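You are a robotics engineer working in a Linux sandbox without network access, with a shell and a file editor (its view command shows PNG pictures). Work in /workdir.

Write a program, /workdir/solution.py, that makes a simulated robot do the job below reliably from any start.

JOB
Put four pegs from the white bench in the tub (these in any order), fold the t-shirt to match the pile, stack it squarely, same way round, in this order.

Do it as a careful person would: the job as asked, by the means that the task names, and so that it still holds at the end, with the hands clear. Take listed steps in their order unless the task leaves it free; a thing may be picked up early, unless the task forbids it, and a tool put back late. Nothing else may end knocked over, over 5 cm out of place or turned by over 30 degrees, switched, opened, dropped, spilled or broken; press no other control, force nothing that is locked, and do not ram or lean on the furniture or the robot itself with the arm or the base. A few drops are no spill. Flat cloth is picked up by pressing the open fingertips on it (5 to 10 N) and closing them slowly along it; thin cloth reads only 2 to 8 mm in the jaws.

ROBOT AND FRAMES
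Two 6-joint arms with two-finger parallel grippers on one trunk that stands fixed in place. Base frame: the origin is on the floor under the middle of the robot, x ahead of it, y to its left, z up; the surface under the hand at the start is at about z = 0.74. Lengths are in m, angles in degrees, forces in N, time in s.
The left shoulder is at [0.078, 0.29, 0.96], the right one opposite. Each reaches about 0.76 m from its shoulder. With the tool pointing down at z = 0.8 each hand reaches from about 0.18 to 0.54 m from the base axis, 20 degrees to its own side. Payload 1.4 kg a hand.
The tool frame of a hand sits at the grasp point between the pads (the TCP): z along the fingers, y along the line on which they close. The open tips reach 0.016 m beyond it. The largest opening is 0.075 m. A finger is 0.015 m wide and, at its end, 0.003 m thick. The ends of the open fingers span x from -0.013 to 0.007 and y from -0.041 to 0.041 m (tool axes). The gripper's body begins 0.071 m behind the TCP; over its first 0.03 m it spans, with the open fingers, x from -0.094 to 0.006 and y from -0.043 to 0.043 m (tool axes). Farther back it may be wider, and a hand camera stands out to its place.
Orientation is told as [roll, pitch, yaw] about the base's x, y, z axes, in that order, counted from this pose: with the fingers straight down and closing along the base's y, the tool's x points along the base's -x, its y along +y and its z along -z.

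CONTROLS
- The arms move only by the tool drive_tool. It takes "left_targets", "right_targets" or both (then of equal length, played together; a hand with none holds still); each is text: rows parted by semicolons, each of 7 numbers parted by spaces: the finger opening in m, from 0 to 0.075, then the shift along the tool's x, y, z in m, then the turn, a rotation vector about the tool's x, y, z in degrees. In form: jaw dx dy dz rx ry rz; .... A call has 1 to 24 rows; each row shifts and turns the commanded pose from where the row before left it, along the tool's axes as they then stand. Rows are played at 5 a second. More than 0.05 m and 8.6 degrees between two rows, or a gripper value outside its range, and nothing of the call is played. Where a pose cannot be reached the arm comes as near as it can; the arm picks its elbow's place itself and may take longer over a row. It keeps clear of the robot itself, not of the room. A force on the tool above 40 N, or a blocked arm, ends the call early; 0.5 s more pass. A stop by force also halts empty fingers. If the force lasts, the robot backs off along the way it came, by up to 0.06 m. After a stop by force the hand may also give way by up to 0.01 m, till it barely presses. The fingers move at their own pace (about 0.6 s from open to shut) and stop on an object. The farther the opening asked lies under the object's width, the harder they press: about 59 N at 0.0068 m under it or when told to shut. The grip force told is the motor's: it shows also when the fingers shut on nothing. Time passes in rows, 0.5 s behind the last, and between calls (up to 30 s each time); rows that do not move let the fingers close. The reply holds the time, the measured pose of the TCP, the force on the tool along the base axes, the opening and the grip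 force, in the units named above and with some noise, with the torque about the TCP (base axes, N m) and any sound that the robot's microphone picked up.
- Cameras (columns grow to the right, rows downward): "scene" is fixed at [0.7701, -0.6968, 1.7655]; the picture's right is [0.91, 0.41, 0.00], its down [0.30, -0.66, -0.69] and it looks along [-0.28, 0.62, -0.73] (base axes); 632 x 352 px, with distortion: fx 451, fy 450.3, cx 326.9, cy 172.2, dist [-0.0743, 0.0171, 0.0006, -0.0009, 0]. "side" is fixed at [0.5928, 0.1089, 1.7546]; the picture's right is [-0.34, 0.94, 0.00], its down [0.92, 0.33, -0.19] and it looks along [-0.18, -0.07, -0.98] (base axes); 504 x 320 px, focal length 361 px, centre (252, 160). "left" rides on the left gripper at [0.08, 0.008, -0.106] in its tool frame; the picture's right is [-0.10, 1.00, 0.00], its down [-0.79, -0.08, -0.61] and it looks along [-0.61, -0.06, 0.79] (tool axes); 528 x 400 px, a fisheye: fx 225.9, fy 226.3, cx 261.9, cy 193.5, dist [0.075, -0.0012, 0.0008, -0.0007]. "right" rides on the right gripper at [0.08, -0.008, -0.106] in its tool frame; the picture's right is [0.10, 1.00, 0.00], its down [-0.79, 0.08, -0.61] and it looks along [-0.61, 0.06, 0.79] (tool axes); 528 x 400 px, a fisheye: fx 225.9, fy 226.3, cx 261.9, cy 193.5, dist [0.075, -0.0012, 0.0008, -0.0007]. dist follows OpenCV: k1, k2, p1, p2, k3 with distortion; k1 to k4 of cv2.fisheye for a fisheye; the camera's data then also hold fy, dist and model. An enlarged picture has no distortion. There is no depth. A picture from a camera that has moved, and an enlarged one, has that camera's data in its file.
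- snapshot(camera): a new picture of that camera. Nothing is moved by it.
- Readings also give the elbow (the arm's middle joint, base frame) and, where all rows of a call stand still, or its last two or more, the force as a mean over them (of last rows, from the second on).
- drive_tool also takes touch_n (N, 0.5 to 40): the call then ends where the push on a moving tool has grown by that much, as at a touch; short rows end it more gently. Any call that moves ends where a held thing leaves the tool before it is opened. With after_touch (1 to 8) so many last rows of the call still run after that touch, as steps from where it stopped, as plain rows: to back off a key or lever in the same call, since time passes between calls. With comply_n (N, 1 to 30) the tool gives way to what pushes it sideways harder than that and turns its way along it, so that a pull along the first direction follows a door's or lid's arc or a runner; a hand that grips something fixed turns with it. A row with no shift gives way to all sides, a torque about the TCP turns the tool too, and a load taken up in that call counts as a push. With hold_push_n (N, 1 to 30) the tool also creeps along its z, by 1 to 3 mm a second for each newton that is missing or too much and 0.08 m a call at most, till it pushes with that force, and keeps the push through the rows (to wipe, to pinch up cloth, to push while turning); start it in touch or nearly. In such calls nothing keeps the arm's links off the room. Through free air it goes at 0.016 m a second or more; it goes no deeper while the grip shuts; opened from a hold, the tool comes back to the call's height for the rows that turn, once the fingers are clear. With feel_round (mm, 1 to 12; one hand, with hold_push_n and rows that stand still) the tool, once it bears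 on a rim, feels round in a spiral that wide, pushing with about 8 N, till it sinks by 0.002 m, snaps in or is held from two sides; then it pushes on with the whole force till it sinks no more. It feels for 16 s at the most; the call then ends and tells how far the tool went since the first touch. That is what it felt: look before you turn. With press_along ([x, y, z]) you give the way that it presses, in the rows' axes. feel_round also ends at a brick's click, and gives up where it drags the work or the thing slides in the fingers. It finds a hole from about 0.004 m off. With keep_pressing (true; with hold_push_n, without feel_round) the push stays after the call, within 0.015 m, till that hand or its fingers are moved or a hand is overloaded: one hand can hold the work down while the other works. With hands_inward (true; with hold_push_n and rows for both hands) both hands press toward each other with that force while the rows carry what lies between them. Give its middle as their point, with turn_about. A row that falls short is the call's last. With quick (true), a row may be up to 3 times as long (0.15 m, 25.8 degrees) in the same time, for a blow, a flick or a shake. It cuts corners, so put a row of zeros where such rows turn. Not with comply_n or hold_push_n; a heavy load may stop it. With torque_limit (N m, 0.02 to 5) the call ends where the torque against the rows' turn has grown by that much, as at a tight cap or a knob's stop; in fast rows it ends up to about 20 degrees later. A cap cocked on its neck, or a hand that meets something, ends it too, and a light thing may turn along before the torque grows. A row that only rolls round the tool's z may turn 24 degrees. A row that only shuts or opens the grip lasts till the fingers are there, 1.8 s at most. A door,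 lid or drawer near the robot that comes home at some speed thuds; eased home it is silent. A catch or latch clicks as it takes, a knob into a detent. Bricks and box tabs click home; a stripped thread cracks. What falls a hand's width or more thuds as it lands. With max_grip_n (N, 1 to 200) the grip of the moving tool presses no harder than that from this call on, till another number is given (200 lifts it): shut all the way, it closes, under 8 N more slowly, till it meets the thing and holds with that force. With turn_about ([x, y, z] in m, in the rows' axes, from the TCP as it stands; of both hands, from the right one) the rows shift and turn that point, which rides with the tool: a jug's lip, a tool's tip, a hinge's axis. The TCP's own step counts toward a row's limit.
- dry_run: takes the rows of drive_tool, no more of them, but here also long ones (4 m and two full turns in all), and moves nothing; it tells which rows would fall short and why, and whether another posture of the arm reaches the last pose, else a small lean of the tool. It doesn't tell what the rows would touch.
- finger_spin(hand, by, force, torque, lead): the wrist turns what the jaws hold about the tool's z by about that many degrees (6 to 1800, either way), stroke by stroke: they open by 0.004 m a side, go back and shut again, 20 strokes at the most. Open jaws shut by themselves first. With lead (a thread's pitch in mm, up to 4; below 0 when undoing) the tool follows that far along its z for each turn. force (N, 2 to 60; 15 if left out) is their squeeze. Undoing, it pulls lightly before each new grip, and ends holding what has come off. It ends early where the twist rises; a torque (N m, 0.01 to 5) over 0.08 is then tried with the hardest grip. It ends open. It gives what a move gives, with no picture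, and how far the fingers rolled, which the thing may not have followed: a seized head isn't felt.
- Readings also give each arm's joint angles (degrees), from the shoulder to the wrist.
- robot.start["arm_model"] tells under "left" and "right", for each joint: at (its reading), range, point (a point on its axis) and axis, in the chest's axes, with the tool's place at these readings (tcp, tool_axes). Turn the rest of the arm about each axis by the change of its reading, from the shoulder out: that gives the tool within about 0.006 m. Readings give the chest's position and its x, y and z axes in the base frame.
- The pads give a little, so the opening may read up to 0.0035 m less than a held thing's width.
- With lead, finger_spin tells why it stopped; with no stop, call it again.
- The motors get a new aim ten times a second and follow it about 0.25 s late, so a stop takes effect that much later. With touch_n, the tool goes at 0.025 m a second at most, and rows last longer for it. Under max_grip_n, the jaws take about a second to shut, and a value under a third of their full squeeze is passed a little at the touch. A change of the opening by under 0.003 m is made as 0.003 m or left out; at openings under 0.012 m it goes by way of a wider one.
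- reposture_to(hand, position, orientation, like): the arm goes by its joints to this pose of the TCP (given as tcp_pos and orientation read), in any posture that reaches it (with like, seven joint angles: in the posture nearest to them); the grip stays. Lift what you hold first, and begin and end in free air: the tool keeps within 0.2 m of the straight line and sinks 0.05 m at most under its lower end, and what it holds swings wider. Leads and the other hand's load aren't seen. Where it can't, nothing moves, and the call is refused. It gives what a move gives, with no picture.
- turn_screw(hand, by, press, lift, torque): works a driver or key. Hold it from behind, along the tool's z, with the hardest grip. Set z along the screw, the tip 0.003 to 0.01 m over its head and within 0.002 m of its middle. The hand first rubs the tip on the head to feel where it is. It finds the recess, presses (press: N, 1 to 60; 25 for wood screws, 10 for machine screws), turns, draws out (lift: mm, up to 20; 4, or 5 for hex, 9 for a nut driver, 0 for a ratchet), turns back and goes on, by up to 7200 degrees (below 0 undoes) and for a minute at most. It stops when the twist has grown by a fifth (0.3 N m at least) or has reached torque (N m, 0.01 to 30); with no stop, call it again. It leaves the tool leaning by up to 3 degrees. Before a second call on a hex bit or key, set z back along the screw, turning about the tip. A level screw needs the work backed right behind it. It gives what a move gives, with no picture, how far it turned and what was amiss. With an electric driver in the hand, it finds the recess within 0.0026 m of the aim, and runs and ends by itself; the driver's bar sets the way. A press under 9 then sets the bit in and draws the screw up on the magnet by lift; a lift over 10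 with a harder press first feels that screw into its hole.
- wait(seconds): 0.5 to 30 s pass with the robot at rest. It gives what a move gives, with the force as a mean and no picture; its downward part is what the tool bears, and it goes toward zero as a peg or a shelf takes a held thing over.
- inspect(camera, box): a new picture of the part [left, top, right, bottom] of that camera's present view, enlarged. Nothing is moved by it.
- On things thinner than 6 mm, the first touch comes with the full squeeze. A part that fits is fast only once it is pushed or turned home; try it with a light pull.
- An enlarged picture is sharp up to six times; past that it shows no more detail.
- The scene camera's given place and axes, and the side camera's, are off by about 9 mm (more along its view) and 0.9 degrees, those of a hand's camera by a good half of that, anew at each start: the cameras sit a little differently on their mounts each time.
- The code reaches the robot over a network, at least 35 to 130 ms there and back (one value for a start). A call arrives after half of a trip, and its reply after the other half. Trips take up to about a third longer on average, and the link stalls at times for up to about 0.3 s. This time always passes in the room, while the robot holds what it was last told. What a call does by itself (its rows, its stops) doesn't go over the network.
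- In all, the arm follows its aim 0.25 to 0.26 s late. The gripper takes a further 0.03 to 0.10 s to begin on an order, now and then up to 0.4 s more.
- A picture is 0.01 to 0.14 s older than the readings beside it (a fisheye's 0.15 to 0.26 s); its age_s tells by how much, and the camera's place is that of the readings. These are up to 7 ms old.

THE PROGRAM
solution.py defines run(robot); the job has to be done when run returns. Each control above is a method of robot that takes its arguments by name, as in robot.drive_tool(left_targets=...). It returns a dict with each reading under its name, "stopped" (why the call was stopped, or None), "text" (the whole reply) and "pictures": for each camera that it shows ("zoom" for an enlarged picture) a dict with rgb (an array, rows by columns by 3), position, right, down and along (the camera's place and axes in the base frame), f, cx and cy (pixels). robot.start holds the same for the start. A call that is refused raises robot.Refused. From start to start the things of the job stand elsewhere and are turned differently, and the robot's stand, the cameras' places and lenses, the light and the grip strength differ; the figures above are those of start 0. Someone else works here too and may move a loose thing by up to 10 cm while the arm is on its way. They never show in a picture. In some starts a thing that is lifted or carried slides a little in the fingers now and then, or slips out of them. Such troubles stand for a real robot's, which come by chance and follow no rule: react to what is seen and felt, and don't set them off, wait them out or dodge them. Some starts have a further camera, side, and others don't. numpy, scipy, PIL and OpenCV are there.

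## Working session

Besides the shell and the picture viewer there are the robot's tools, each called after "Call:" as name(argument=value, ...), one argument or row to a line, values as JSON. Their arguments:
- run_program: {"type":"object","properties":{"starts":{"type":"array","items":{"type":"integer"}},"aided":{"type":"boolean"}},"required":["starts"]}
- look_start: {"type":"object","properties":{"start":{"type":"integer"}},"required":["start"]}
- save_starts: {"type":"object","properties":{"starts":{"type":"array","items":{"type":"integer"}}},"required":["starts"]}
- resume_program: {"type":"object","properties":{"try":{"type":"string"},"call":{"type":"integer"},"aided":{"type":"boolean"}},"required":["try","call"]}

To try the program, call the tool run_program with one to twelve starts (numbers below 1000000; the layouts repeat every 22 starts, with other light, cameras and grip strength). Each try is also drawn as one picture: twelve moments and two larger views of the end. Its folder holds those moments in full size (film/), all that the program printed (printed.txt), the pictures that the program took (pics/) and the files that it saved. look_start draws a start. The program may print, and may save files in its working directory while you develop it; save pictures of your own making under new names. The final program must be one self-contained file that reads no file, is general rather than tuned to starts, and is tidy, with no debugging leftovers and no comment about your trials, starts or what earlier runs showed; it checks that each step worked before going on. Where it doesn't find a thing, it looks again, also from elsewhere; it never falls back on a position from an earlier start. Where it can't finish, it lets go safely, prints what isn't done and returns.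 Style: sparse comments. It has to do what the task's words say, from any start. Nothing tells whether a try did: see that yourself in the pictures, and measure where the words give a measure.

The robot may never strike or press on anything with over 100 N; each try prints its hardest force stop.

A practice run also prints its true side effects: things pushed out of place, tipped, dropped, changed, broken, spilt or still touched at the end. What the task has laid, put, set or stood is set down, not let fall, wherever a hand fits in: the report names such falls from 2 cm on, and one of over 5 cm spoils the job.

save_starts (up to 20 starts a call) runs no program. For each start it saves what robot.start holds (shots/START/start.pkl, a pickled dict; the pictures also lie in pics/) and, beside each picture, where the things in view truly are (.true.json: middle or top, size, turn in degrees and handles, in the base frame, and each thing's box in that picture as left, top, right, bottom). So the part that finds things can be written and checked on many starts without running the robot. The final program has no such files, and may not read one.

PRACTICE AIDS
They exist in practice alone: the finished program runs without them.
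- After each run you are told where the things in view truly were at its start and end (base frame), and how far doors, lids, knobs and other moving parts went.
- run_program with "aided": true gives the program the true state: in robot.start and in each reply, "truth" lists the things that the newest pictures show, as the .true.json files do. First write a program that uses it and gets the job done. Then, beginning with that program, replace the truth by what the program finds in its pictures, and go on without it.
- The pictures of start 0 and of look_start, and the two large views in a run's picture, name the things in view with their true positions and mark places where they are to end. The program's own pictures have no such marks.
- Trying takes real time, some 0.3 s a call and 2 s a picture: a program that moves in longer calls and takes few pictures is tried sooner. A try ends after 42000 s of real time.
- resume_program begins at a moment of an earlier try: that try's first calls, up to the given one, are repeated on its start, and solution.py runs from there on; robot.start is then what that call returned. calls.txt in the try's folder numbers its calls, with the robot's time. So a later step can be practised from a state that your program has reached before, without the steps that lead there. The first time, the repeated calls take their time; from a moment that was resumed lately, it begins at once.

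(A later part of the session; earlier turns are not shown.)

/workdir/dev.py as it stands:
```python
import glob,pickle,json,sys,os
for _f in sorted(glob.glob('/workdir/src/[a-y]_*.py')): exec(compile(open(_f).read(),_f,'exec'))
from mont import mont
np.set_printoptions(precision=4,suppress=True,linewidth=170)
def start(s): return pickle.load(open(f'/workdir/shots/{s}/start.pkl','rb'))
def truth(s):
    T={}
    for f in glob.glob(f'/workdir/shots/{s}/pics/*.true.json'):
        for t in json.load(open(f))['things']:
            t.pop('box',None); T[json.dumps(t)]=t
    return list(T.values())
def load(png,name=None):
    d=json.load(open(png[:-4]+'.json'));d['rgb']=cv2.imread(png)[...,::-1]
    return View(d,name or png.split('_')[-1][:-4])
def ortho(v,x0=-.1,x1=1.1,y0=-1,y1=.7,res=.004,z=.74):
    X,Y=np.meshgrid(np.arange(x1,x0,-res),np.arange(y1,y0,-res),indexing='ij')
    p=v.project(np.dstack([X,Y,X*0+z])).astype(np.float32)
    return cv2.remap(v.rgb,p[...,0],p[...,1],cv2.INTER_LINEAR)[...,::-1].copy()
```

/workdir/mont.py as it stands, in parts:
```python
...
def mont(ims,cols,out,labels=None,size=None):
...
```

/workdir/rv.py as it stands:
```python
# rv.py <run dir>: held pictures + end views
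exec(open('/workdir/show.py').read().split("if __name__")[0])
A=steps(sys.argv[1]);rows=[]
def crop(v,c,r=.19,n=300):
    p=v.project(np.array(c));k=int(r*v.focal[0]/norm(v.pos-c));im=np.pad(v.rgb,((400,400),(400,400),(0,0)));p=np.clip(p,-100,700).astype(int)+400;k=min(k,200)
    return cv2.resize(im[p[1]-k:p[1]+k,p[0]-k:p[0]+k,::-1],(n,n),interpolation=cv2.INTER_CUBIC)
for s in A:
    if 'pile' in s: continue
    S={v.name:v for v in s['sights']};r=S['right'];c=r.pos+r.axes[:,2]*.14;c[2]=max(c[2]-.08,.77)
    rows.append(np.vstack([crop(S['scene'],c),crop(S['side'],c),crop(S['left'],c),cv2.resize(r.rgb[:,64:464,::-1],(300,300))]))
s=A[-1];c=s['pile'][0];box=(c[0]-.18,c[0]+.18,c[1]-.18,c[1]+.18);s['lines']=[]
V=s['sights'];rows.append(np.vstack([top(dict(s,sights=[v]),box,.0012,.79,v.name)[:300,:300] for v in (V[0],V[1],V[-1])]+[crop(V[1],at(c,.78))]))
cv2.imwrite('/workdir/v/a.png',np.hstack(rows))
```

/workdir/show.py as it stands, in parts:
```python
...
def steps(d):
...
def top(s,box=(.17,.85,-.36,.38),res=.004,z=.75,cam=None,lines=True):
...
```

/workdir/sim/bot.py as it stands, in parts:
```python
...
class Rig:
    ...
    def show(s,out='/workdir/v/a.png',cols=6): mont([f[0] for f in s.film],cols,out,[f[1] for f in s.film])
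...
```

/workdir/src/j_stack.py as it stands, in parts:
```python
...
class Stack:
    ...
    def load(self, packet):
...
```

```bash
cd /workdir; cat src/c_body.py; cat tmp/pl.py
```

```text
# ---------------------------------------------------------------- motion

# How firmly a hand's yaw, lean and sideways tilt are held to the wish, per degree.
LOOSE = (0.004, 0.008, 0.008)
LEVEL = (0.03, 0.02, 0.6)
SQUARE = (0.1, 0.02, 0.3)
SUPPLE = (0.04, 0.025, 0.025)
STIFF = (0.2, 0.1, 0.1)
RIGID = (0.6, 0.6, 0.6)
PARK = np.array([26.0, -32, 66, 83, 70, 83])
TRUNK_HALF = np.array([0.125, 0.38])
TRUNK_TOP = 0.884
TRUNK_MARGIN = np.repeat([0.016, 0.032, 0.045, 0.032], [11, 3, 1, 8])

# A place for the fingertips, with the yaw and slant wished there and the tie to the station before.
Station = namedtuple("Station", "tip yaw firm tie slant", defaults=(LOOSE, SUPPLE, (0, 0)))
Plan = namedtuple("Plan", "cost poses")
Row = namedtuple("Row", "pos axes jaw press", defaults=(0,))


def tool_axes(angles):
    yaw, lean, tilt = np.moveaxis(np.asarray(angles, float), -1, 0)
    return turn(UP * yaw[..., None]) @ turn(np.stack([tilt, -lean, 0 * yaw], -1)) @ DOWNWARD


def tip_of(pose):
    return pose[0] + TIP * pose[1][:, 2]


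def yaw_of(pose):
    return heading(pose[1][:, 1]) - 90


def apart(a, b):
    """For each ball of a, its gap to the nearest ball of b."""
    p, q = a[..., :3], np.swapaxes(b[..., :3], -1, -2)
    squares = (p * p).sum(-1)[..., None] + (q * q).sum(-2)[..., None, :] - 2 * p @ q
    return (np.sqrt(np.maximum(squares, 0)) - b[..., None, :, 3]).min(-1) - a[..., 3]


def strain_of(slack, softness):
    """Grows smoothly as a limit is neared."""
    excess = (2 - slack) / softness
    return 0.6 * (np.log1p(np.exp(np.clip(excess, -12, 12))) + np.maximum(excess - 12, 0))


class Room:
    """What the arms have to keep clear of: the bench, the wall on the left, and upright boxes."""

    def __init__(self):
        self.wall = 0.47
        self.boxes = {"trunk": (Frame((0, 0), 0), TRUNK_HALF, TRUNK_TOP - 0.046, TRUNK_TOP),
                      "post": (Frame((0, 0), 0), (0.04, 0.04), 0.9, 2.0)}

    def clearance(self, balls, caution):
        x, y, z, radius = np.moveaxis(balls, -1, 0)
        pressed_in = np.maximum(BENCH - (z - radius)[..., -2:].min(-1, keepdims=True), 0)
        gap = np.minimum(z + pressed_in - BENCH, self.wall - y)
        for name, (frame, half, low, high) in self.boxes.items():
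            (c, s), dx, dy = frame.axes[0], x - frame.origin[0], y - frame.origin[1]
            off = np.array([abs(c * dx + s * dy) - half[0], abs(c * dy - s * dx) - half[1],
                            np.maximum(low - z, z - high)])
            margin = TRUNK_MARGIN + caution if name == "trunk" else 0
            gap = np.minimum(gap, np.sqrt((np.maximum(off, 0) ** 2).sum(0)) + np.minimum(off.max(0), 0) - margin)
        return gap - radius


class Body:
    """The two arms: where they truly are, and how they can get to other places."""

    def __init__(self, robot):
        self.robot = robot
        self.now = robot.start
        self.room = Room()
        chest = np.array(self.now["chest position"], float)
        self.arm, self.model = ({h: Arm(h, self.now["arm_model"][h], chest) for h in HANDS} for _ in range(2))
        self.order = {h: self.reading(h) for h in HANDS}
        self.row = {h: Row(*self.pose(h), OPEN) for h in HANDS}
        self.aim = {h: self.joints(h) for h in HANDS}
        self.picked_at = dict(self.row)
        self.unsure, self.caution, self.urge = set(), 0.0, 0.0

    def reading(self, hand):
        angles = self.now[hand + "_orientation"]
        return (np.array(self.now[hand + "_tcp_pos"], float),
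                Rotation.from_euler("xyz", angles, degrees=True).as_matrix() @ DOWNWARD)

    def joints(self, hand):
        return self.model[hand].solve(*self.reading(hand))[0]

    def pose(self, hand):
        return self.arm[hand].forward(self.joints(hand))

    def tip(self, hand):
        return tip_of(self.pose(hand))

    def width(self, hand):
        return self.now[hand + "_gripper_width"]

    def force(self, hand):
        return np.array(self.now[hand + "_contact_force"], float)

    def gaps(self, joints, jaws):
        """For each arm named, the room that its balls leave to the other arm and to the things around."""
        balls = {h: self.arm[h].balls(joints[h] if h in joints else PARK, jaws[h]) for h in HANDS}
        return {h: (apart(balls[h], balls[OTHER[h]]), self.room.clearance(balls[h], self.caution)) for h in joints}

    def slack(self, hands, tips, angles, jaw):
        """How far these poses are from every limit; one unit is a degree or 2 mm."""
        axes = tool_axes(angles)
        solved = {h: self.arm[h].solve(tips[:, i] - TIP * axes[..., i, :, 2], axes[..., i, :, :])
                  for i, h in enumerate(hands)}
        parts = [room - 3 for _, room in solved.values()]
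        for other, around in self.gaps({h: q for h, (q, _) in solved.items()}, dict.fromkeys(HANDS, jaw)).values():
            parts += [(other[..., :-4] - 0.016 - self.caution) * 500, (around[..., :-4] - 0.005) * 500]
        return np.concatenate(parts, -1)

    def first_guesses(self, hand, stations, flips):
        """Wished and trial angles of one hand, for each way round that it may be turned."""
        arm, tips = self.arm[hand], np.array([s.tip for s in stations])
        out, leans = arm.bearing(tips), np.arange(5.0, 110, 5)[:, None]
        for flip in flips:
            yaw = np.array([s.yaw for s in stations], float)
            off = wrap((yaw - out).mean() + flip)
            yaw += off - (yaw - out).mean()
            if abs(off) < 125 or len(flips) == 1:
                start = out + np.clip(yaw - out, -100, 100)
                trial = np.dstack([start + 0 * leans, leans[..., None] * way(out - start)])
                axes = tool_axes(trial)
                room = arm.solve(tips - TIP * axes[..., 2], axes)[1].min(-1)
                slants = [Frame((0, 0), angle).local(s.slant) for angle, s in zip(yaw, stations)]
                yield np.c_[yaw, slants], trial[np.minimum(room, 7).argmax(0), np.arange(len(yaw))]

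    def plan(self, paths, jaw=0.05, flips=(0, 180)):
        """Poses through the stations of each hand, the other being parked; None if there are none."""
        hands = list(paths)
        tips, firm, tie = (np.stack([[s[k] for s in paths[h]] for h in hands], 1).astype(float) for k in (0, 2, 3))
        if max(norm(tips[:, i, :2] - self.arm[h].base).max() for i, h in enumerate(hands)) > 0.76:
            return None
        guesses = list(itertools.product(*(self.first_guesses(h, paths[h], flips) for h in hands)))
        count, size = len(tips), 3 * len(hands)
        wish, x = np.array(guesses).transpose(2, 0, 3, 1, 4).reshape(2, -1, count * size)
        steps = tie.reshape(-1, 1)[size:] * (np.eye(count * size)[size:] - np.eye(count * size)[:-size])
        spring = np.diag(firm.ravel() ** 2) + steps.T @ steps
        nudges = np.vstack([np.zeros(size), 0.1 * np.eye(size)]).reshape(-1, 1, 1, len(hands), 3)
        best, lowest = None, np.full(len(x), np.inf)
        for stride in np.geomspace(22, 1.5, 20):
            slack = self.slack(hands, tips, x.reshape(-1, count, len(hands), 3) + nudges, jaw)
            strain = strain_of(slack, max(stride / 4, 1))
            pull = (x - wish) @ spring
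            cost = (pull * (x - wish)).sum(1) + (strain_of(slack[0], 1) ** 2).sum((1, 2))
            for k in np.flatnonzero(slack[0].min((1, 2)) > -0.5):
                if best is None or cost[k] < best[0]:
                    best = cost[k], x[k].copy()
            slope = (strain[1:] - strain[0]).transpose(1, 2, 0, 3) / 0.1
            matrix = np.tile(spring + 2e-4 * np.eye(count * size), (len(x), 1, 1))
            for k in range(count):
                part = slice(k * size, (k + 1) * size)
                matrix[:, part, part] += slope[:, k] @ np.swapaxes(slope[:, k], 1, 2)
            step = np.linalg.solve(matrix, (pull + apply(slope, strain[0]).reshape(len(x), -1))[..., None])[..., 0]
            x = x - step * np.minimum(1, stride / (abs(step).max(1, keepdims=True) + 1e-9))
            lowest = np.minimum(lowest, cost)
            going = (abs(step).max(1) > 0.7) & ((stride > 10) | (lowest < 3 * (best[0] if best else 100) + 5))
            x, wish, lowest = x[going], wish[going], lowest[going]
            if not len(x):
                break
        if best is None or best[0] > 150:
            return None
        axes = tool_axes(best[1].reshape(count, -1, 3))
        return Plan(best[0], {h: list(zip(tips[:, i] - TIP * axes[:, i, :, 2], axes[:, i]))
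                              for i, h in enumerate(hands)})

    def drive(self, rows, **options):
        """One call with rows for one hand or both; tells whether all of them ran."""
        for hand, path in rows.items():
            arm, text = self.arm[hand], []
            aims = arm.solve(np.array([row.pos for row in path]), np.array([row.axes for row in path]))[0]
            aims = np.clip(aims, arm.range[:, 0] + 1, arm.range[:, 1] - 1)
            leads = [row.press * arm.pressing(q) if row.press else 0 * q for row, q in zip(path, aims)]
            for pos, axes, row in zip(*self.model[hand].forward(aims + leads), path):
                last_pos, last_axes = self.order[hand]
                shift, spin = last_axes.T @ (pos - last_pos), turn_of(last_axes.T @ axes)
                if norm(shift) > 0.0499 or norm(spin) > 8.55:
                    options["quick"] = True
                if self.row[hand].jaw and not row.jaw:
                    self.picked_at[hand] = row
                self.order[hand], self.row[hand] = (pos, axes), row
                text.append(" ".join("%.5f" % v for v in (row.jaw, *shift, *spin)))
            self.aim[hand] = aims[-1]
            _S[hand] = aims  #DEV
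            options[hand + "_targets"] = "; ".join(text)
        self.now = self.robot.drive_tool(**options)
        short = "out of reach" in self.now["text"]
        if short:
            self.unsure |= set(rows)
            self.caution = min(self.caution + 0.003 * ("would meet" in self.now["text"]), 0.009)
        if self.now["stopped"] or short:
            log("cut", [(h, self.joints(h), self.arm[h].bias, len(_S[h]), _S[h].round(1).tolist()) for h in rows])  #DEV
            for hand in rows:
                self.stand(hand, self.reading(hand))
            return False
        return True

    def stand(self, hand, pose):
        self.order[hand], self.aim[hand] = pose, self.model[hand].solve(*pose)[0]
        shut = self.now[hand + "_grasp_force"] > 10 and self.width(hand) < 0.025
        self.row[hand] = self.row[hand]._replace(jaw=0 if shut else np.clip(self.width(hand), 0.004, OPEN), press=0)

    def let_go(self):
        """Sets down whatever the hands hold, opens them and draws them clear."""
        holding = [h for h in HANDS if not self.row[h].jaw and self.width(h) > 0.0008]
        if any(self.pose(h)[0][2] > self.picked_at[h].pos[2] + 0.095 for h in holding):
            middle = len(holding) > 1 and self.plan({h: [Station([0.4, 0.11 * SIGN[h], BENCH + 0.05], 0)] for h in HANDS})
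            back = Plan(0, {h: [(self.picked_at[h].pos + 0.05 * UP, self.picked_at[h].axes)] for h in holding})
            with contextlib.suppress(Failure):
                Move(self).begin(middle or back).attempt()
        move = Move(self).press(holding, 0)
        move.follow({h: [(at(move.last(h).pos, self.picked_at[h].pos[2] + 0.004), move.last(h).axes)] for h in holding}) \
            .attempt(touch_n=12)
        low = [h for h in HANDS if self.tip(h)[2] < BENCH + 0.12 or not self.row[h].jaw]
        move = Move(self).press(low, 0).grip(low, 0.03).pause(2)
        move.follow({h: [(pos + [np.clip(0.4 - pos[0], -0.02, 0.03), 0, 0.08], axes)]
                     for h in low for pos, axes, _, _ in [move.last(h)]}, 0.2).attempt(max_grip_n=200)

    def park(self):
        """Takes both hands up and back, where they hide nothing and see the whole bench."""
        for _ in range(3):
            with contextlib.suppress(Failure):
                if Move(self).park().attempt():
                    break
        else:
            self.unsure = set(HANDS)
        for hand in sorted(self.unsure):
            pos, axes = self.model[hand].forward(PARK)
            angles = Rotation.from_matrix(axes @ DOWNWARD).as_euler("xyz", degrees=True)
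            self.now = self.robot.reposture_to(hand=hand, position=pos.tolist(), orientation=angles.tolist(),
                                               like=np.insert(PARK, 2, 0).tolist())
            self.stand(hand, self.reading(hand) if self.now["stopped"] else (pos, axes))
            self.unsure.remove(hand)


class Move:
    """Collects the rows of a movement of one hand or both, and plays them."""

    def __init__(self, body):
        self.body = body
        self.rows = {h: [Row(*body.arm[h].forward(body.aim[h]), *body.row[h][2:])] for h in HANDS}
        self.moving = set()

    def last(self, hand):
        return self.rows[hand][-1]

    def add(self, rows):
        self.moving |= set(rows)
        count = max(map(len, rows.values()), default=0)
        for hand in HANDS:
            self.rows[hand] += rows.get(hand, [self.last(hand)] * count)
        return self

    def follow(self, paths, speed=0.25, jaw=None):
        """Straight lines through the poses of each hand, kept in step; the fingers go to an opening meanwhile."""
        if not paths:
            return self
        first = {h: self.last(h) for h in paths}
        pos, axes = ({h: np.array([p[k] for p in [first[h], *path]]) for h, path in paths.items()} for k in (0, 1))
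        spins = {h: turn_of(np.swapaxes(a[:-1], 1, 2) @ a[1:]) for h, a in axes.items()}
        opening = {h: 0 if jaw is None else jaw - first[h].jaw for h in paths}
        effort = np.max([np.maximum(np.maximum(norm(np.diff(pos[h], axis=0)), abs(opening[h]) / 2) * 5 / speed,
                                    norm(spins[h]) / min(8 + 40 * speed, 24)) for h in paths], 0)
        done = np.r_[0, np.cumsum(effort + 1e-9)]
        shares = np.linspace(0, 1, max(int(done[-1] + 0.97), 1) + 1)[1:]
        marks = np.interp(shares * done[-1], done, np.arange(len(done)))
        legs = np.minimum(marks.astype(int), len(effort) - 1)
        return self.add({h: [Row(pos[h][k] + part * (pos[h][k + 1] - pos[h][k]), axes[h][k] @ turn(part * spins[h][k]),
                                 first[h].jaw + share * opening[h], first[h].press)
                             for k, part, share in zip(legs, marks - legs, shares)] for h in paths})

    def take(self, plan, first, last=None, speed=0.25, jaw=None):
        """Follows a plan from one of its stations to another."""
        last = first if last is None else last
        return self.follow({h: p[first:last + 1 or None] for h, p in plan.poses.items()}, speed, jaw)

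    def grip(self, hands, jaw, rows=1):
        """Works the fingers over so many rows; the slight jiggle keeps these rows short."""
        shares = np.linspace(0, 1, rows + 1)[1:]
        return self.add({h: [Row(pos + UP * 2e-4 * (k % 2 - 0.5), axes, was + (jaw - was) * share, press)
                             for k, share in enumerate(shares)] for h in hands for pos, axes, was, press in [self.last(h)]})

    def press(self, hands, force, rows=1):
        """Changes the force with which the fingertips bear on what is under them."""
        return self.add({h: [self.last(h)._replace(press=press) for press in np.linspace(self.last(h).press, force, rows + 1)[1:]]
                         for h in hands})

    def pause(self, rows):
        return self.add({h: [self.last(h)] * rows for h in self.moving})

    def swing(self, goals, jaws=()):
        """Takes the hands by their joints to these joint angles, bending round what is in the way."""
        body, share = self.body, np.linspace(0, 1, 21)[:, None]
        first = {h: body.arm[h].solve(*self.last(h)[:2])[0] for h in HANDS}
        jaws = {h: jaws[h] if h in jaws else self.last(h).jaw for h in HANDS}
        goals = {h: q for h, q in goals.items() if abs(q - first[h]).max() > 0.3 or jaws[h] != self.last(h).jaw}
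        if not goals:
            return self
        dice, best = np.random.default_rng(0), (-np.inf, None)
        for sizes in (np.zeros(5), np.linspace(4, 20, 25), np.linspace(15, 45, 50)):
            ways, stagger = dict(first), np.resize([0, 0.25, -0.25, 0.5, -0.5], (len(sizes), 1, 1)) * (len(goals) - 1)
            for h, goal in goals.items():
                done = np.clip((share - np.maximum(SIGN[h] * stagger, 0)) / (1 - abs(stagger)), 0, 1)
                bulge = dice.normal([-0.2, -0.5, 0, -0.2, 0, 0], [0.6, 0.4, 0.6, 0.6, 0.4, 0.4], (len(sizes), 1, 6))
                ways[h] = first[h] + (goal - first[h]) * done + bulge * sizes[:, None, None] * np.sin(np.pi * done)
                ways[h] = np.clip(ways[h], body.arm[h].range[:, 0] + [1, 1, 8, 1, 1, 1], body.arm[h].range[:, 1] - 1)
            gaps = body.gaps(ways, jaws)
            ahead = [body.arm[h].outreach(ways[h])[..., None] - 0.03 for h in goals]
            gaps = np.concatenate([gap for h in goals for gap in gaps[h]] + ahead, -1)
            grown = 0.1 * np.maximum(share - abs(stagger), 0)
            need = np.minimum(np.minimum(gaps[:, :1] + grown, gaps[:, -1:] + grown[:, ::-1]), 0.035)
            spare = np.minimum((gaps - need).min((1, 2)) + 0.012, 0)
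            if spare.max() > best[0]:
                best = spare.max(), {h: ways[h][spare.argmax()] for h in goals}
            if best[0] >= 0:
                break
        if sizes[0] > 10: log("swing", best[0])  #DEV
        if best[0] < -0.02:
            raise Failure("there is no clear way for the arm")
        effort = 1e-9
        for h, q in best[1].items():
            pos, axes = body.arm[h].forward(q)
            spins = turn_of(np.swapaxes(axes[:-1], 1, 2) @ axes[1:])
            effort = np.maximum(effort, np.max([norm(np.diff(pos, axis=0)) / 0.12, norm(spins) / 22,
                                                abs(np.diff(q, axis=0)).max(1) / 20], 0))
        done = np.r_[0, np.cumsum(effort)]
        pace = np.r_[0.6, np.ones(max(int(np.ceil(done[-1] - 1.5)), 0)), 0.65, 0.25]
        marks = np.cumsum(pace) * done[-1] / pace.sum()
        return self.add({h: [Row(*pose, jaws[h]) for pose in zip(*body.arm[h].forward(
            np.array([np.interp(marks, done, column) for column in q.T]).T))] for h, q in best[1].items()})

    def begin(self, plan, jaw=None, station=0):
        """Swings to a station of a plan, and parks the hand that has no part in it."""
        return self.swing({h: self.body.arm[h].solve(*plan.poses[h][station])[0] if h in plan.poses else PARK
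                           for h in HANDS}, {h: jaw for h in plan.poses if jaw is not None})

    def park(self):
        return self.swing(dict.fromkeys(HANDS, PARK), {h: 0.015 for h in HANDS if self.last(h).jaw}).pause(1)

    def attempt(self, **options):
        count = len(self.rows["left"]) - 1
        return not count or all(self.body.drive({h: [self.rows[h][k] for k in part] for h in self.moving}, **options)
                                for part in np.array_split(np.arange(1, count + 1), -(-count // 24)))

    def play(self, **options):
        if not self.attempt(**options):
            raise Failure("a movement was stopped (%s)" % (self.body.now["stopped"] or "out of reach"))
exec(open('dev.py').read())
def log(*a): pass
import glob
PILES={}
for f in sorted(glob.glob('runs/0*/state.pkl')):
    s=pickle.load(open(f,'rb'))
    if len(s)==7: PILES[int(f.split('start')[1].split('/')[0])%22]=(s[5],s[6])
class R: start=start(5)
b=Body(R)
if __name__=='__main__':
  print(b.arm['right'].range,b.arm['right'].shoulder,b.arm['right'].links,b.arm['right'].offset)
  for n,(o,y) in sorted(PILES.items()):
    pile=Frame(o,y);out=[]
    for first,tilt in((.158,.15),(.13,.15),(.13,.05),(.10,.15)):
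        path=[(first,.24),(first-.04,.2),(0,.1),(-.09,.02)]
        p=b.plan({'right':[Station(at(pile.world([u,0]),PILE_TOP+h),y+90,(.15,tilt,.012)) for u,h in path]},.004)
        if p: a=p.poses['right'][0][1];out.append('%5.1f lean %3.0f tilt %3.0f'%(p.cost,np.degrees(np.arccos(-a[2,2])),np.degrees(np.arcsin(a[2,0]))))
        else: out.append('%23s'%None)
    print('%2d'%n,o.round(3),'%3.0f'%y,'r %.2f'%norm(pile.world([.118,0])-b.arm['right'].base),out)
```

```bash
cd /workdir; export OPENBLAS_NUM_THREADS=1; python3 rv.py runs/022_start5; cat runs/022_start5/calls.txt | tail -36 | cut -c1-100 | head -12
```

```text
198 325.1 s snapshot
199 325.2 s snapshot
200 325.3 s snapshot
201 325.3 s snapshot
202 325.4 s snapshot
203 325.5 s snapshot
204 328.6 s drive_tool
205 328.6 s snapshot
206 333.6 s drive_tool
207 337.1 s drive_tool
208 337.2 s snapshot
209 337.3 s snapshot
```

View /workdir/v/a.png

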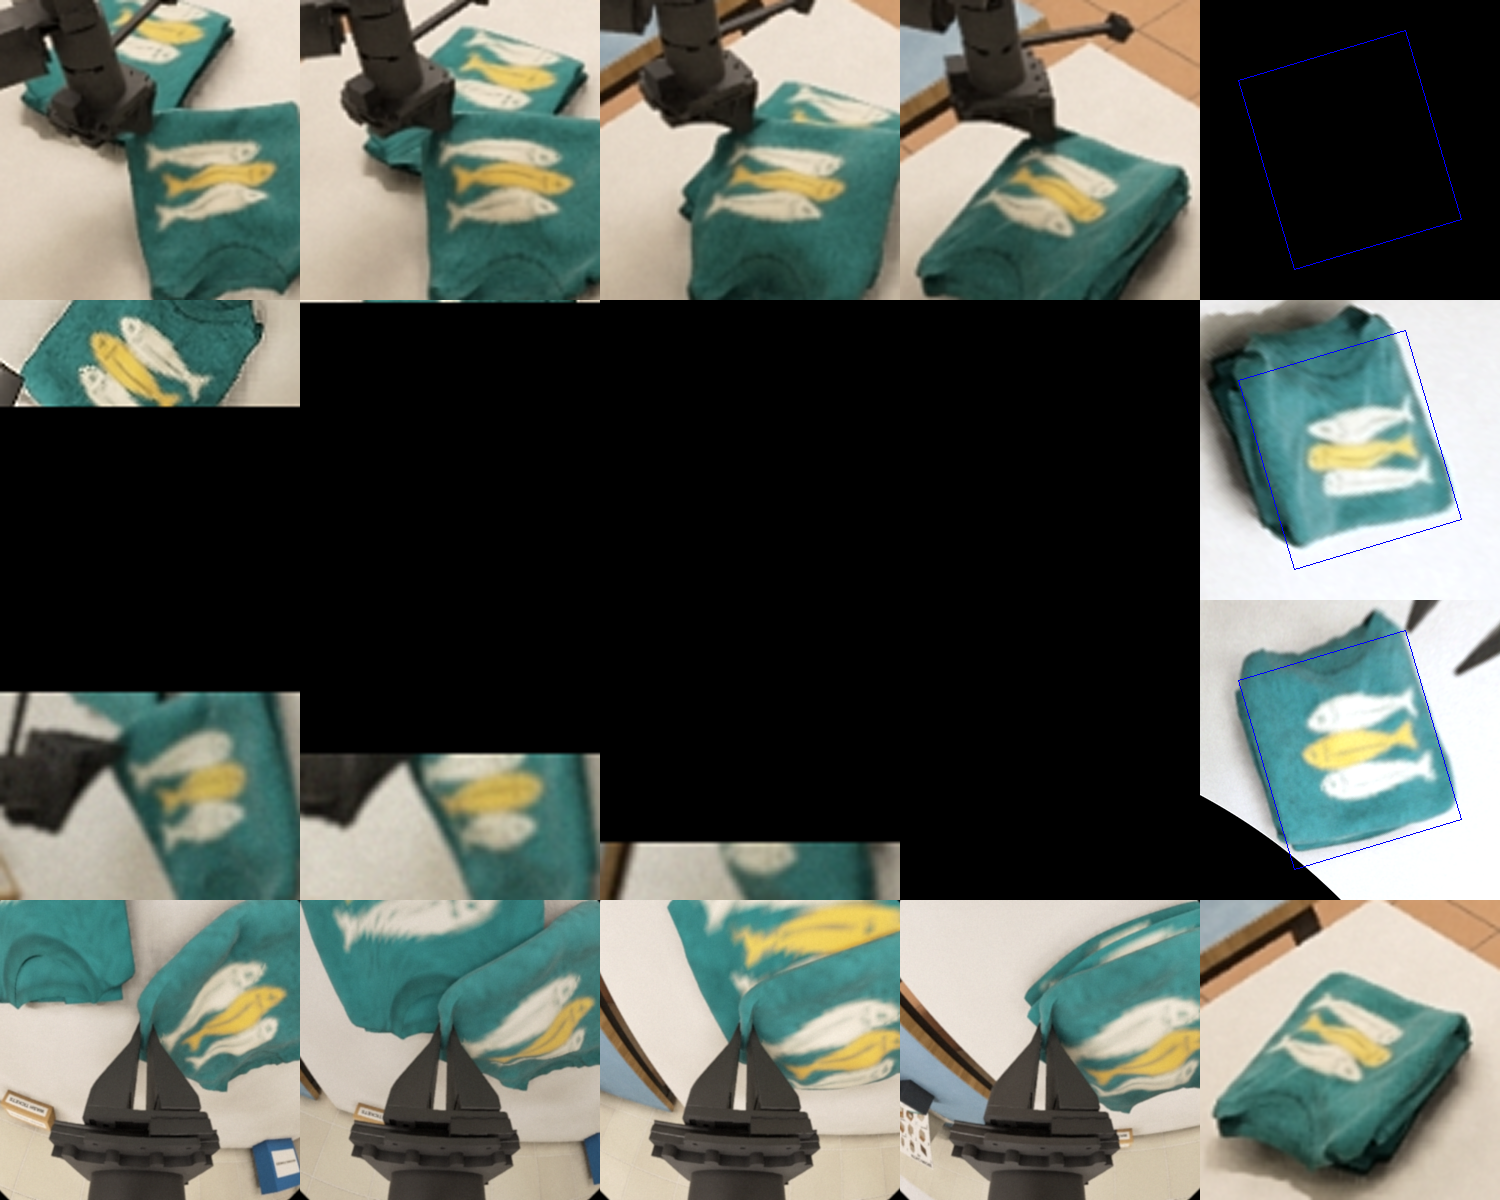

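```bash
cd /workdir; export OPENBLAS_NUM_THREADS=1; cat > tmp/p1.py <<'E'
__name__='x';exec(open('/workdir/show.py').read())
import glob,json
ims=[];L=[]
for d in ['022_start5','020_start1','020_start12','020_start17','020_start9','020_start21','020_start15']:
    s=[s for s in steps('runs/'+d) if s['label']=='tow'][0];c=s['pile'][0];box=(c[0]-.18,c[0]+.18,c[1]-.18,c[1]+.18);s['lines']=[]
    for v in (s['sights'][1],s['sights'][3],s['sights'][-1]):
        ims.append(top(dict(s,sights=[v]),box,.0012,.781,v.name)[:300,:300]);L.append(d[9:]+v.name)
    print(d,s['pile'],[(v.name,v.pos.round(2)) for v in s['sights'][1:]])
    n=int(d[9:])
    for f in glob.glob('shots/%d/pics/*.true.json'%n):
        for t in json.load(open(f)):
            if 'fold' in t['name'] or 'pile' in t['name']: print('   ',t)
mont(ims,6,'v/a.png',L)
E
python3 - < tmp/p1.py
```

```text
022_start5 (array([ 0.3965, -0.6165]), 16.601422107844115) [('scene', array([0.78, 0.36, 1.69])), ('left', array([0.03, 0.17, 1.35])), ('right', array([ 0.04, -0.16,  1.36])), ('right', array([ 0.27, -0.49,  1.11]))]Traceback (most recent call last):
  File "<stdin>", line 12, in <module>
TypeError: string indices must be integers, not 'str'
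```

View /workdir/v/a.png

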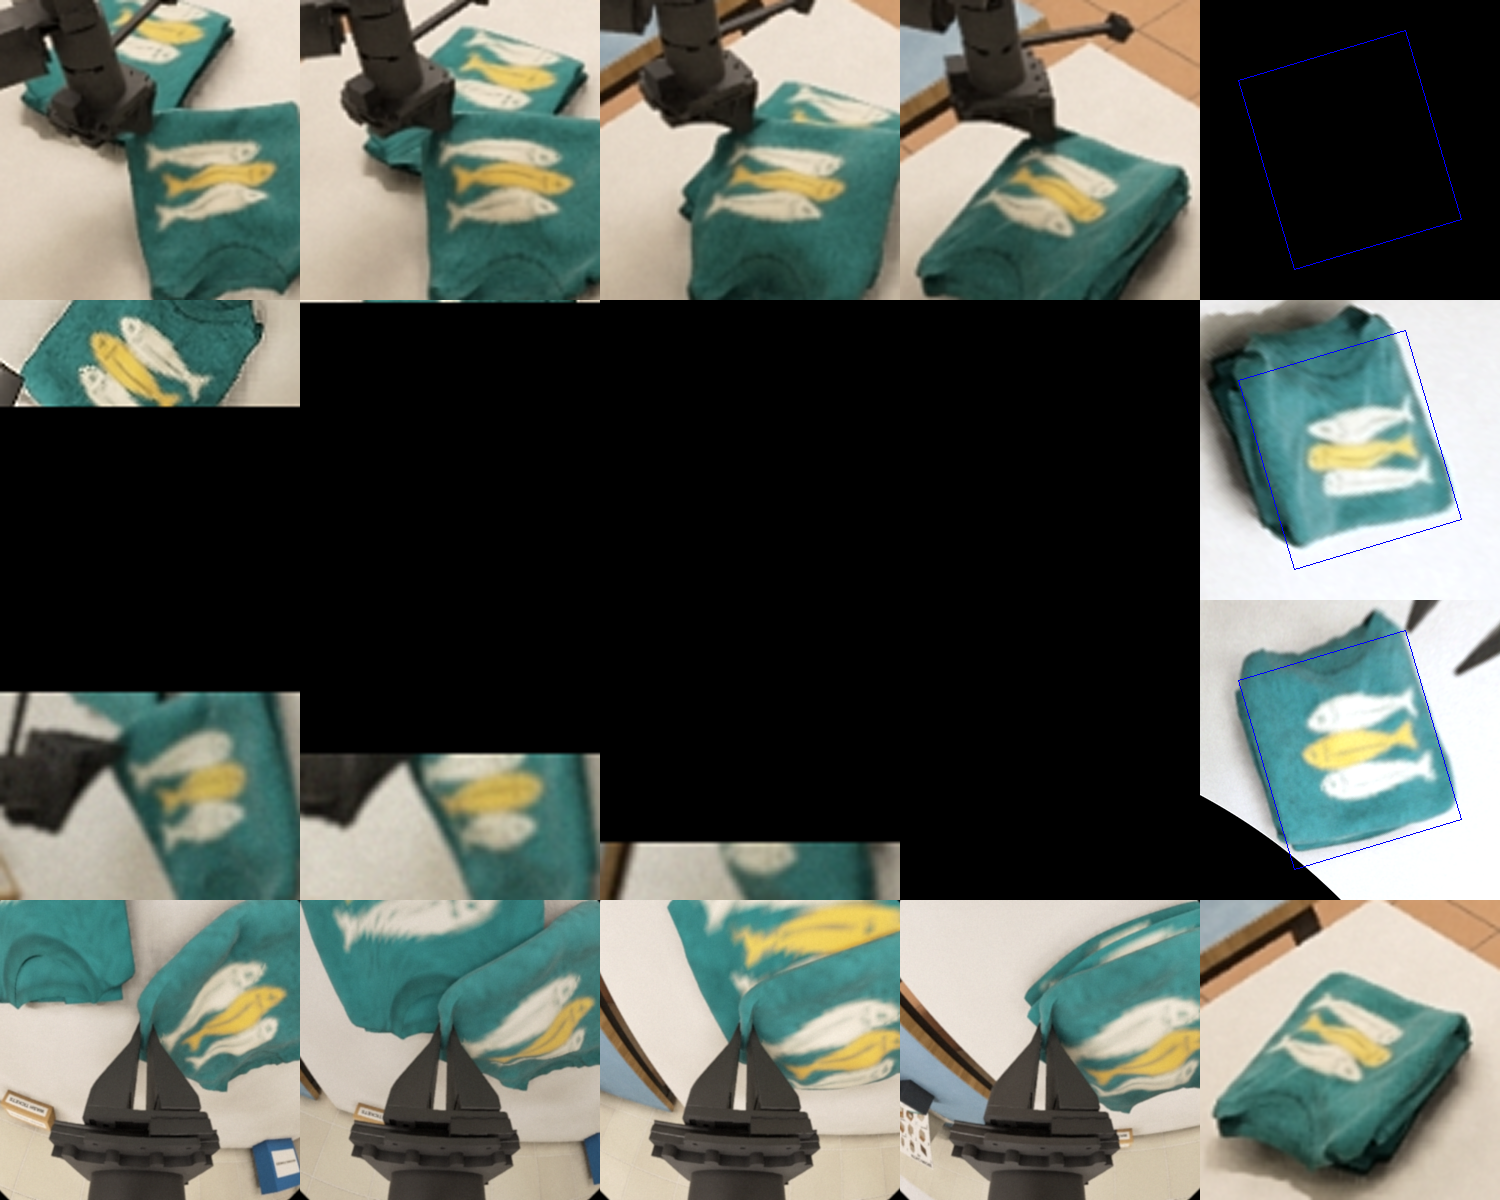

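```bash
cd /workdir; export OPENBLAS_NUM_THREADS=1; python3 -c "
import json,glob
print(json.load(open(glob.glob('shots/5/pics/*scene.true.json')[0])))
for n in range(22):
  for f in glob.glob('shots/%d/pics/*.true.json'%n):
    J=json.load(open(f));T=[v for v in J.values() if isinstance(v,list)][0]
    for t in T:
      if 'fold' in t['name'] or 'pile' in t['name']: print(n,f[-22:],t)
" | cut -c1-2500; sed -i '/^    n=int/,/print(.   .,t)/d' tmp/p1.py; python3 - < tmp/p1.py
```

```text
{'time_s': 0.0, 'things': [{'name': 'peg', 'centre': [0.22, 0.295, 0.748], 'size': [0.078, 0.018, 0.016], 'yaw': 170.0, 'tilt': 0, 'foot_top_z': [0.74, 0.756], 'box': [431, 221, 454, 244]}, {'name': 'peg tub', 'top': [0.354, 0.179, 0.744], 'size': [0.124, 0.104], 'yaw': 111.0}, {'name': 'peg', 'centre': [0.492, 0.023, 0.748], 'size': [0.078, 0.018, 0.016], 'yaw': 175.0, 'tilt': 0, 'foot_top_z': [0.74, 0.756], 'box': [281, 235, 307, 261]}, {'name': 'peg', 'centre': [0.627, 0.074, 0.748], 'size': [0.078, 0.018, 0.016], 'yaw': -61.0, 'tilt': 0, 'foot_top_z': [0.74, 0.756], 'box': [254, 296, 288, 309]}, {'name': 'peg', 'centre': [0.709, -0.144, 0.748], 'size': [0.078, 0.018, 0.016], 'yaw': -122.0, 'tilt': 0, 'foot_top_z': [0.74, 0.756], 'box': [176, 257, 188, 289]}, {'name': 'teal t-shirt', 'centre': [0.353, -0.231, 0.77], 'corners': [[0.471, -0.234, 0.746], [0.324, -0.135, 0.749], [0.236, -0.167, 0.755], [0.373, -0.336, 0.753]], 'top_z': 0.828, 'own_corners': [[0.272, -0.234, 0.742], [0.35, -0.262, 0.745], [0.365, -0.317, 0.741], [0.274, -0.162, 0.741]], 'lies_open': 0.17, 'neck': [0.454, -0.227, 0.749], 'box': [219, 133, 303, 191]}, {'name': 'tub', 'centre': [0.354, 0.179, 0.765], 'size': [0.13, 0.11, 0.05], 'yaw': 111.0, 'tilt': 0, 'foot_top_z': [0.74, 0.79], 'box': [346, 213, 406, 270]}]}
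3 ics/000_side.true.json {'name': 'folded teal t-shirt', 'centre': [0.095, -0.298, 0.771], 'size': [0.215, 0.244, 0.021], 'yaw': -140.0, 'tilt': 0, 'foot_top_z': [0.761, 0.781], 'box': [54, 132, 101, 172]}
3 ics/000_side.true.json {'name': 'folded teal t-shirt', 'centre': [0.084, -0.305, 0.75], 'size': [0.215, 0.244, 0.021], 'yaw': -143.0, 'tilt': 0, 'foot_top_z': [0.738, 0.762], 'box': [88, 132, 103, 170]}
3 cs/000_scene.true.json {'name': 'folded teal t-shirt', 'centre': [0.095, -0.298, 0.771], 'size': [0.215, 0.244, 0.021], 'yaw': -140.0, 'tilt': 0, 'foot_top_z': [0.761, 0.781], 'box': [467, 202, 481, 212]}
3 cs/000_scene.true.json {'name': 'folded teal t-shirt', 'centre': [0.084, -0.305, 0.75], 'size': [0.215, 0.244, 0.021], 'yaw': -143.0, 'tilt': 0, 'foot_top_z': [0.738, 0.762]}
3 cs/000_right.true.json {'name': 'folded teal t-shirt', 'centre': [0.095, -0.298, 0.771], 'size': [0.215, 0.244, 0.021], 'yaw': -140.0, 'tilt': 0, 'foot_top_z': [0.761, 0.781], 'box': [53, -42, 189, 56]}
3 cs/000_right.true.json {'name': 'folded teal t-shirt', 'centre': [0.084, -0.305, 0.75], 'size': [0.215, 0.244, 0.021], 'yaw': -143.0, 'tilt': 0, 'foot_top_z': [0.738, 0.762], 'box': [146, -27, 190, 15]}
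3 ics/000_left.true.json {'name': 'folded teal t-shirt', 'centre': [0.095, -0.298, 0.771], 'size': [0.215, 0.244, 0.021], 'yaw': -140.0, 'tilt': 0, 'foot_top_z': [0.761, 0.781], 'box': [-14, 63, 35, 131]}
3 ics/000_left.true.json {'name': 'folded teal t-shirt', 'centre': [0.084, -0.305, 0.75], 'size': [0.215, 0.244, 0.021], 'yaw': -143.0, 'tilt': 0, 'foot_top_z': [0.738, 0.762], 'box': [20, 60, 39, 110]}
18 ics/000_side.true.json {'name': 'folded teal t-shirt', 'centre': [0.396, -0.473, 0.771], 'size': [0.215, 0.244, 0.021], 'yaw': -74.0, 'tilt': 0, 'foot_top_z': [0.761, 0.781], 'box': [81, 283, 167, 320]}
18 ics/000_side.true.json {'name': 'folded teal t-shirt', 'centre': [0.398, -0.474, 0.75], 'size': [0.215, 0.244, 0.021], 'yaw': -77.0, 'tilt': 0, 'foot_top_z': [0.738, 0.762]}
18 cs/000_scene.true.json {'name': 'folded teal t-shirt', 'centre': [0.396, -0.473, 0.771], 'size': [0.215, 0.244, 0.021], 'yaw': -74.0, 'tilt': 0, 'foot_top_z': [0.761, 0.781], 'box': [317, 325, 416, 360]}
18 cs/000_scene.true.json {'name': 'folded teal t-shirt', 'centre': [0.398, -0.474, 0.75], 'size': [0.215, 0.244, 0.021], 'yaw': -77.0, 'tilt': 0, 'foot_top_z': [0.738, 0.762]}
18 cs/000_right.true.json {'name': 'folded teal t-shirt', 'centre': [0.396, -0.473, 0.771], 'size': [0.215, 0.244, 0.021], 'yaw': -74.0, 'tilt': 0, 'foot_top_z': [0.761, 0.781], 'box': [17, 60, 150, 197]}
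18 cs/000_right.true.json {'name': 'folded teal t-shirt', 'centre': [0.398, -0.474, 0.75], 'size': [0.215, 0.244, 0.021], 'yaw': -77.0, 'tilt': 0, 'foot_top_z': [0.738, 0.762], 'box': [22, 58, 150, 184]}
18 ics/000_left.true.json {'name': 'folded teal t-shirt', 'centre': [0.396, -0.473, 0.771], 'size': [0.215, 0.244, 0.021], 'yaw': -74.0, 'tilt': 0, 'foot_top_z': [0.761, 0.781], 'box': [-18, 124, 52, 221]}
18 ics/000_left.true.json {'name': 'folded teal t-shirt', 'centre': [0.398, -0.474, 0.75], 'size': [0.215, 0.244, 0.021], 'yaw': -77.0, 'tilt': 0, 'foot_top_z': [0.738, 0.762], 'box': [-16, 119, 54, 203]}
022_start5 (array([ 0.3965, -0.6165]), 16.601422107844115) [('scene', array([0.78, 0.36, 1.69])), ('left', array([0.03, 0.17, 1.35])), ('right', array([ 0.04, -0.16,  1.36])), ('right', array([ 0.27, -0.49,  1.11]))]
020_start1 (array([ 0.4583, -0.5099]), 10.002510309317785) [('scene', array([ 0.89, -0.33,  1.44])), ('left', array([0.03, 0.16, 1.36])), ('right', array([ 0.04, -0.17,  1.35])), ('right', array([ 0.37, -0.48,  1.1 ]))]
020_start12 (array([ 0.5061, -0.4295]), -27.25700115081358) [('scene', array([ 0.62, -0.42,  1.53])), ('left', array([0.04, 0.16, 1.36])), ('right', array([ 0.03, -0.16,  1.37])), ('right', array([ 0.41, -0.41,  1.09]))]
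020_start17 (array([ 0.4266, -0.5838]), 8.596817242462805) [('scene', array([ 0.57, -0.58,  1.44])), ('left', array([0.04, 0.16, 1.37])), ('right', array([ 0.04, -0.16,  1.36])), ('right', array([ 0.34, -0.52,  1.09]))]
020_start9 (array([ 0.4883, -0.5973]), 14.134603108020485) [('scene', array([0.75, 0.36, 1.6 ])), ('left', array([0.04, 0.16, 1.37])), ('right', array([ 0.03, -0.16,  1.37])), ('right', array([ 0.39, -0.55,  1.06]))]
020_start21 (array([ 0.4672, -0.4282]), 18.458713186904106) [('scene', array([ 0.65, -0.36,  1.62])), ('left', array([0.04, 0.16, 1.37])), ('right', array([ 0.04, -0.16,  1.35])), ('right', array([ 0.38, -0.42,  1.1 ]))]
020_start15 (array([ 0.5781, -0.4974]), -15.229638903010141) [('scene', array([ 0.96, -0.46,  1.45])), ('left', array([0.03, 0.16, 1.36])), ('right', array([ 0.04, -0.16,  1.36])), ('right', array([ 0.47, -0.47,  1.03]))]
```

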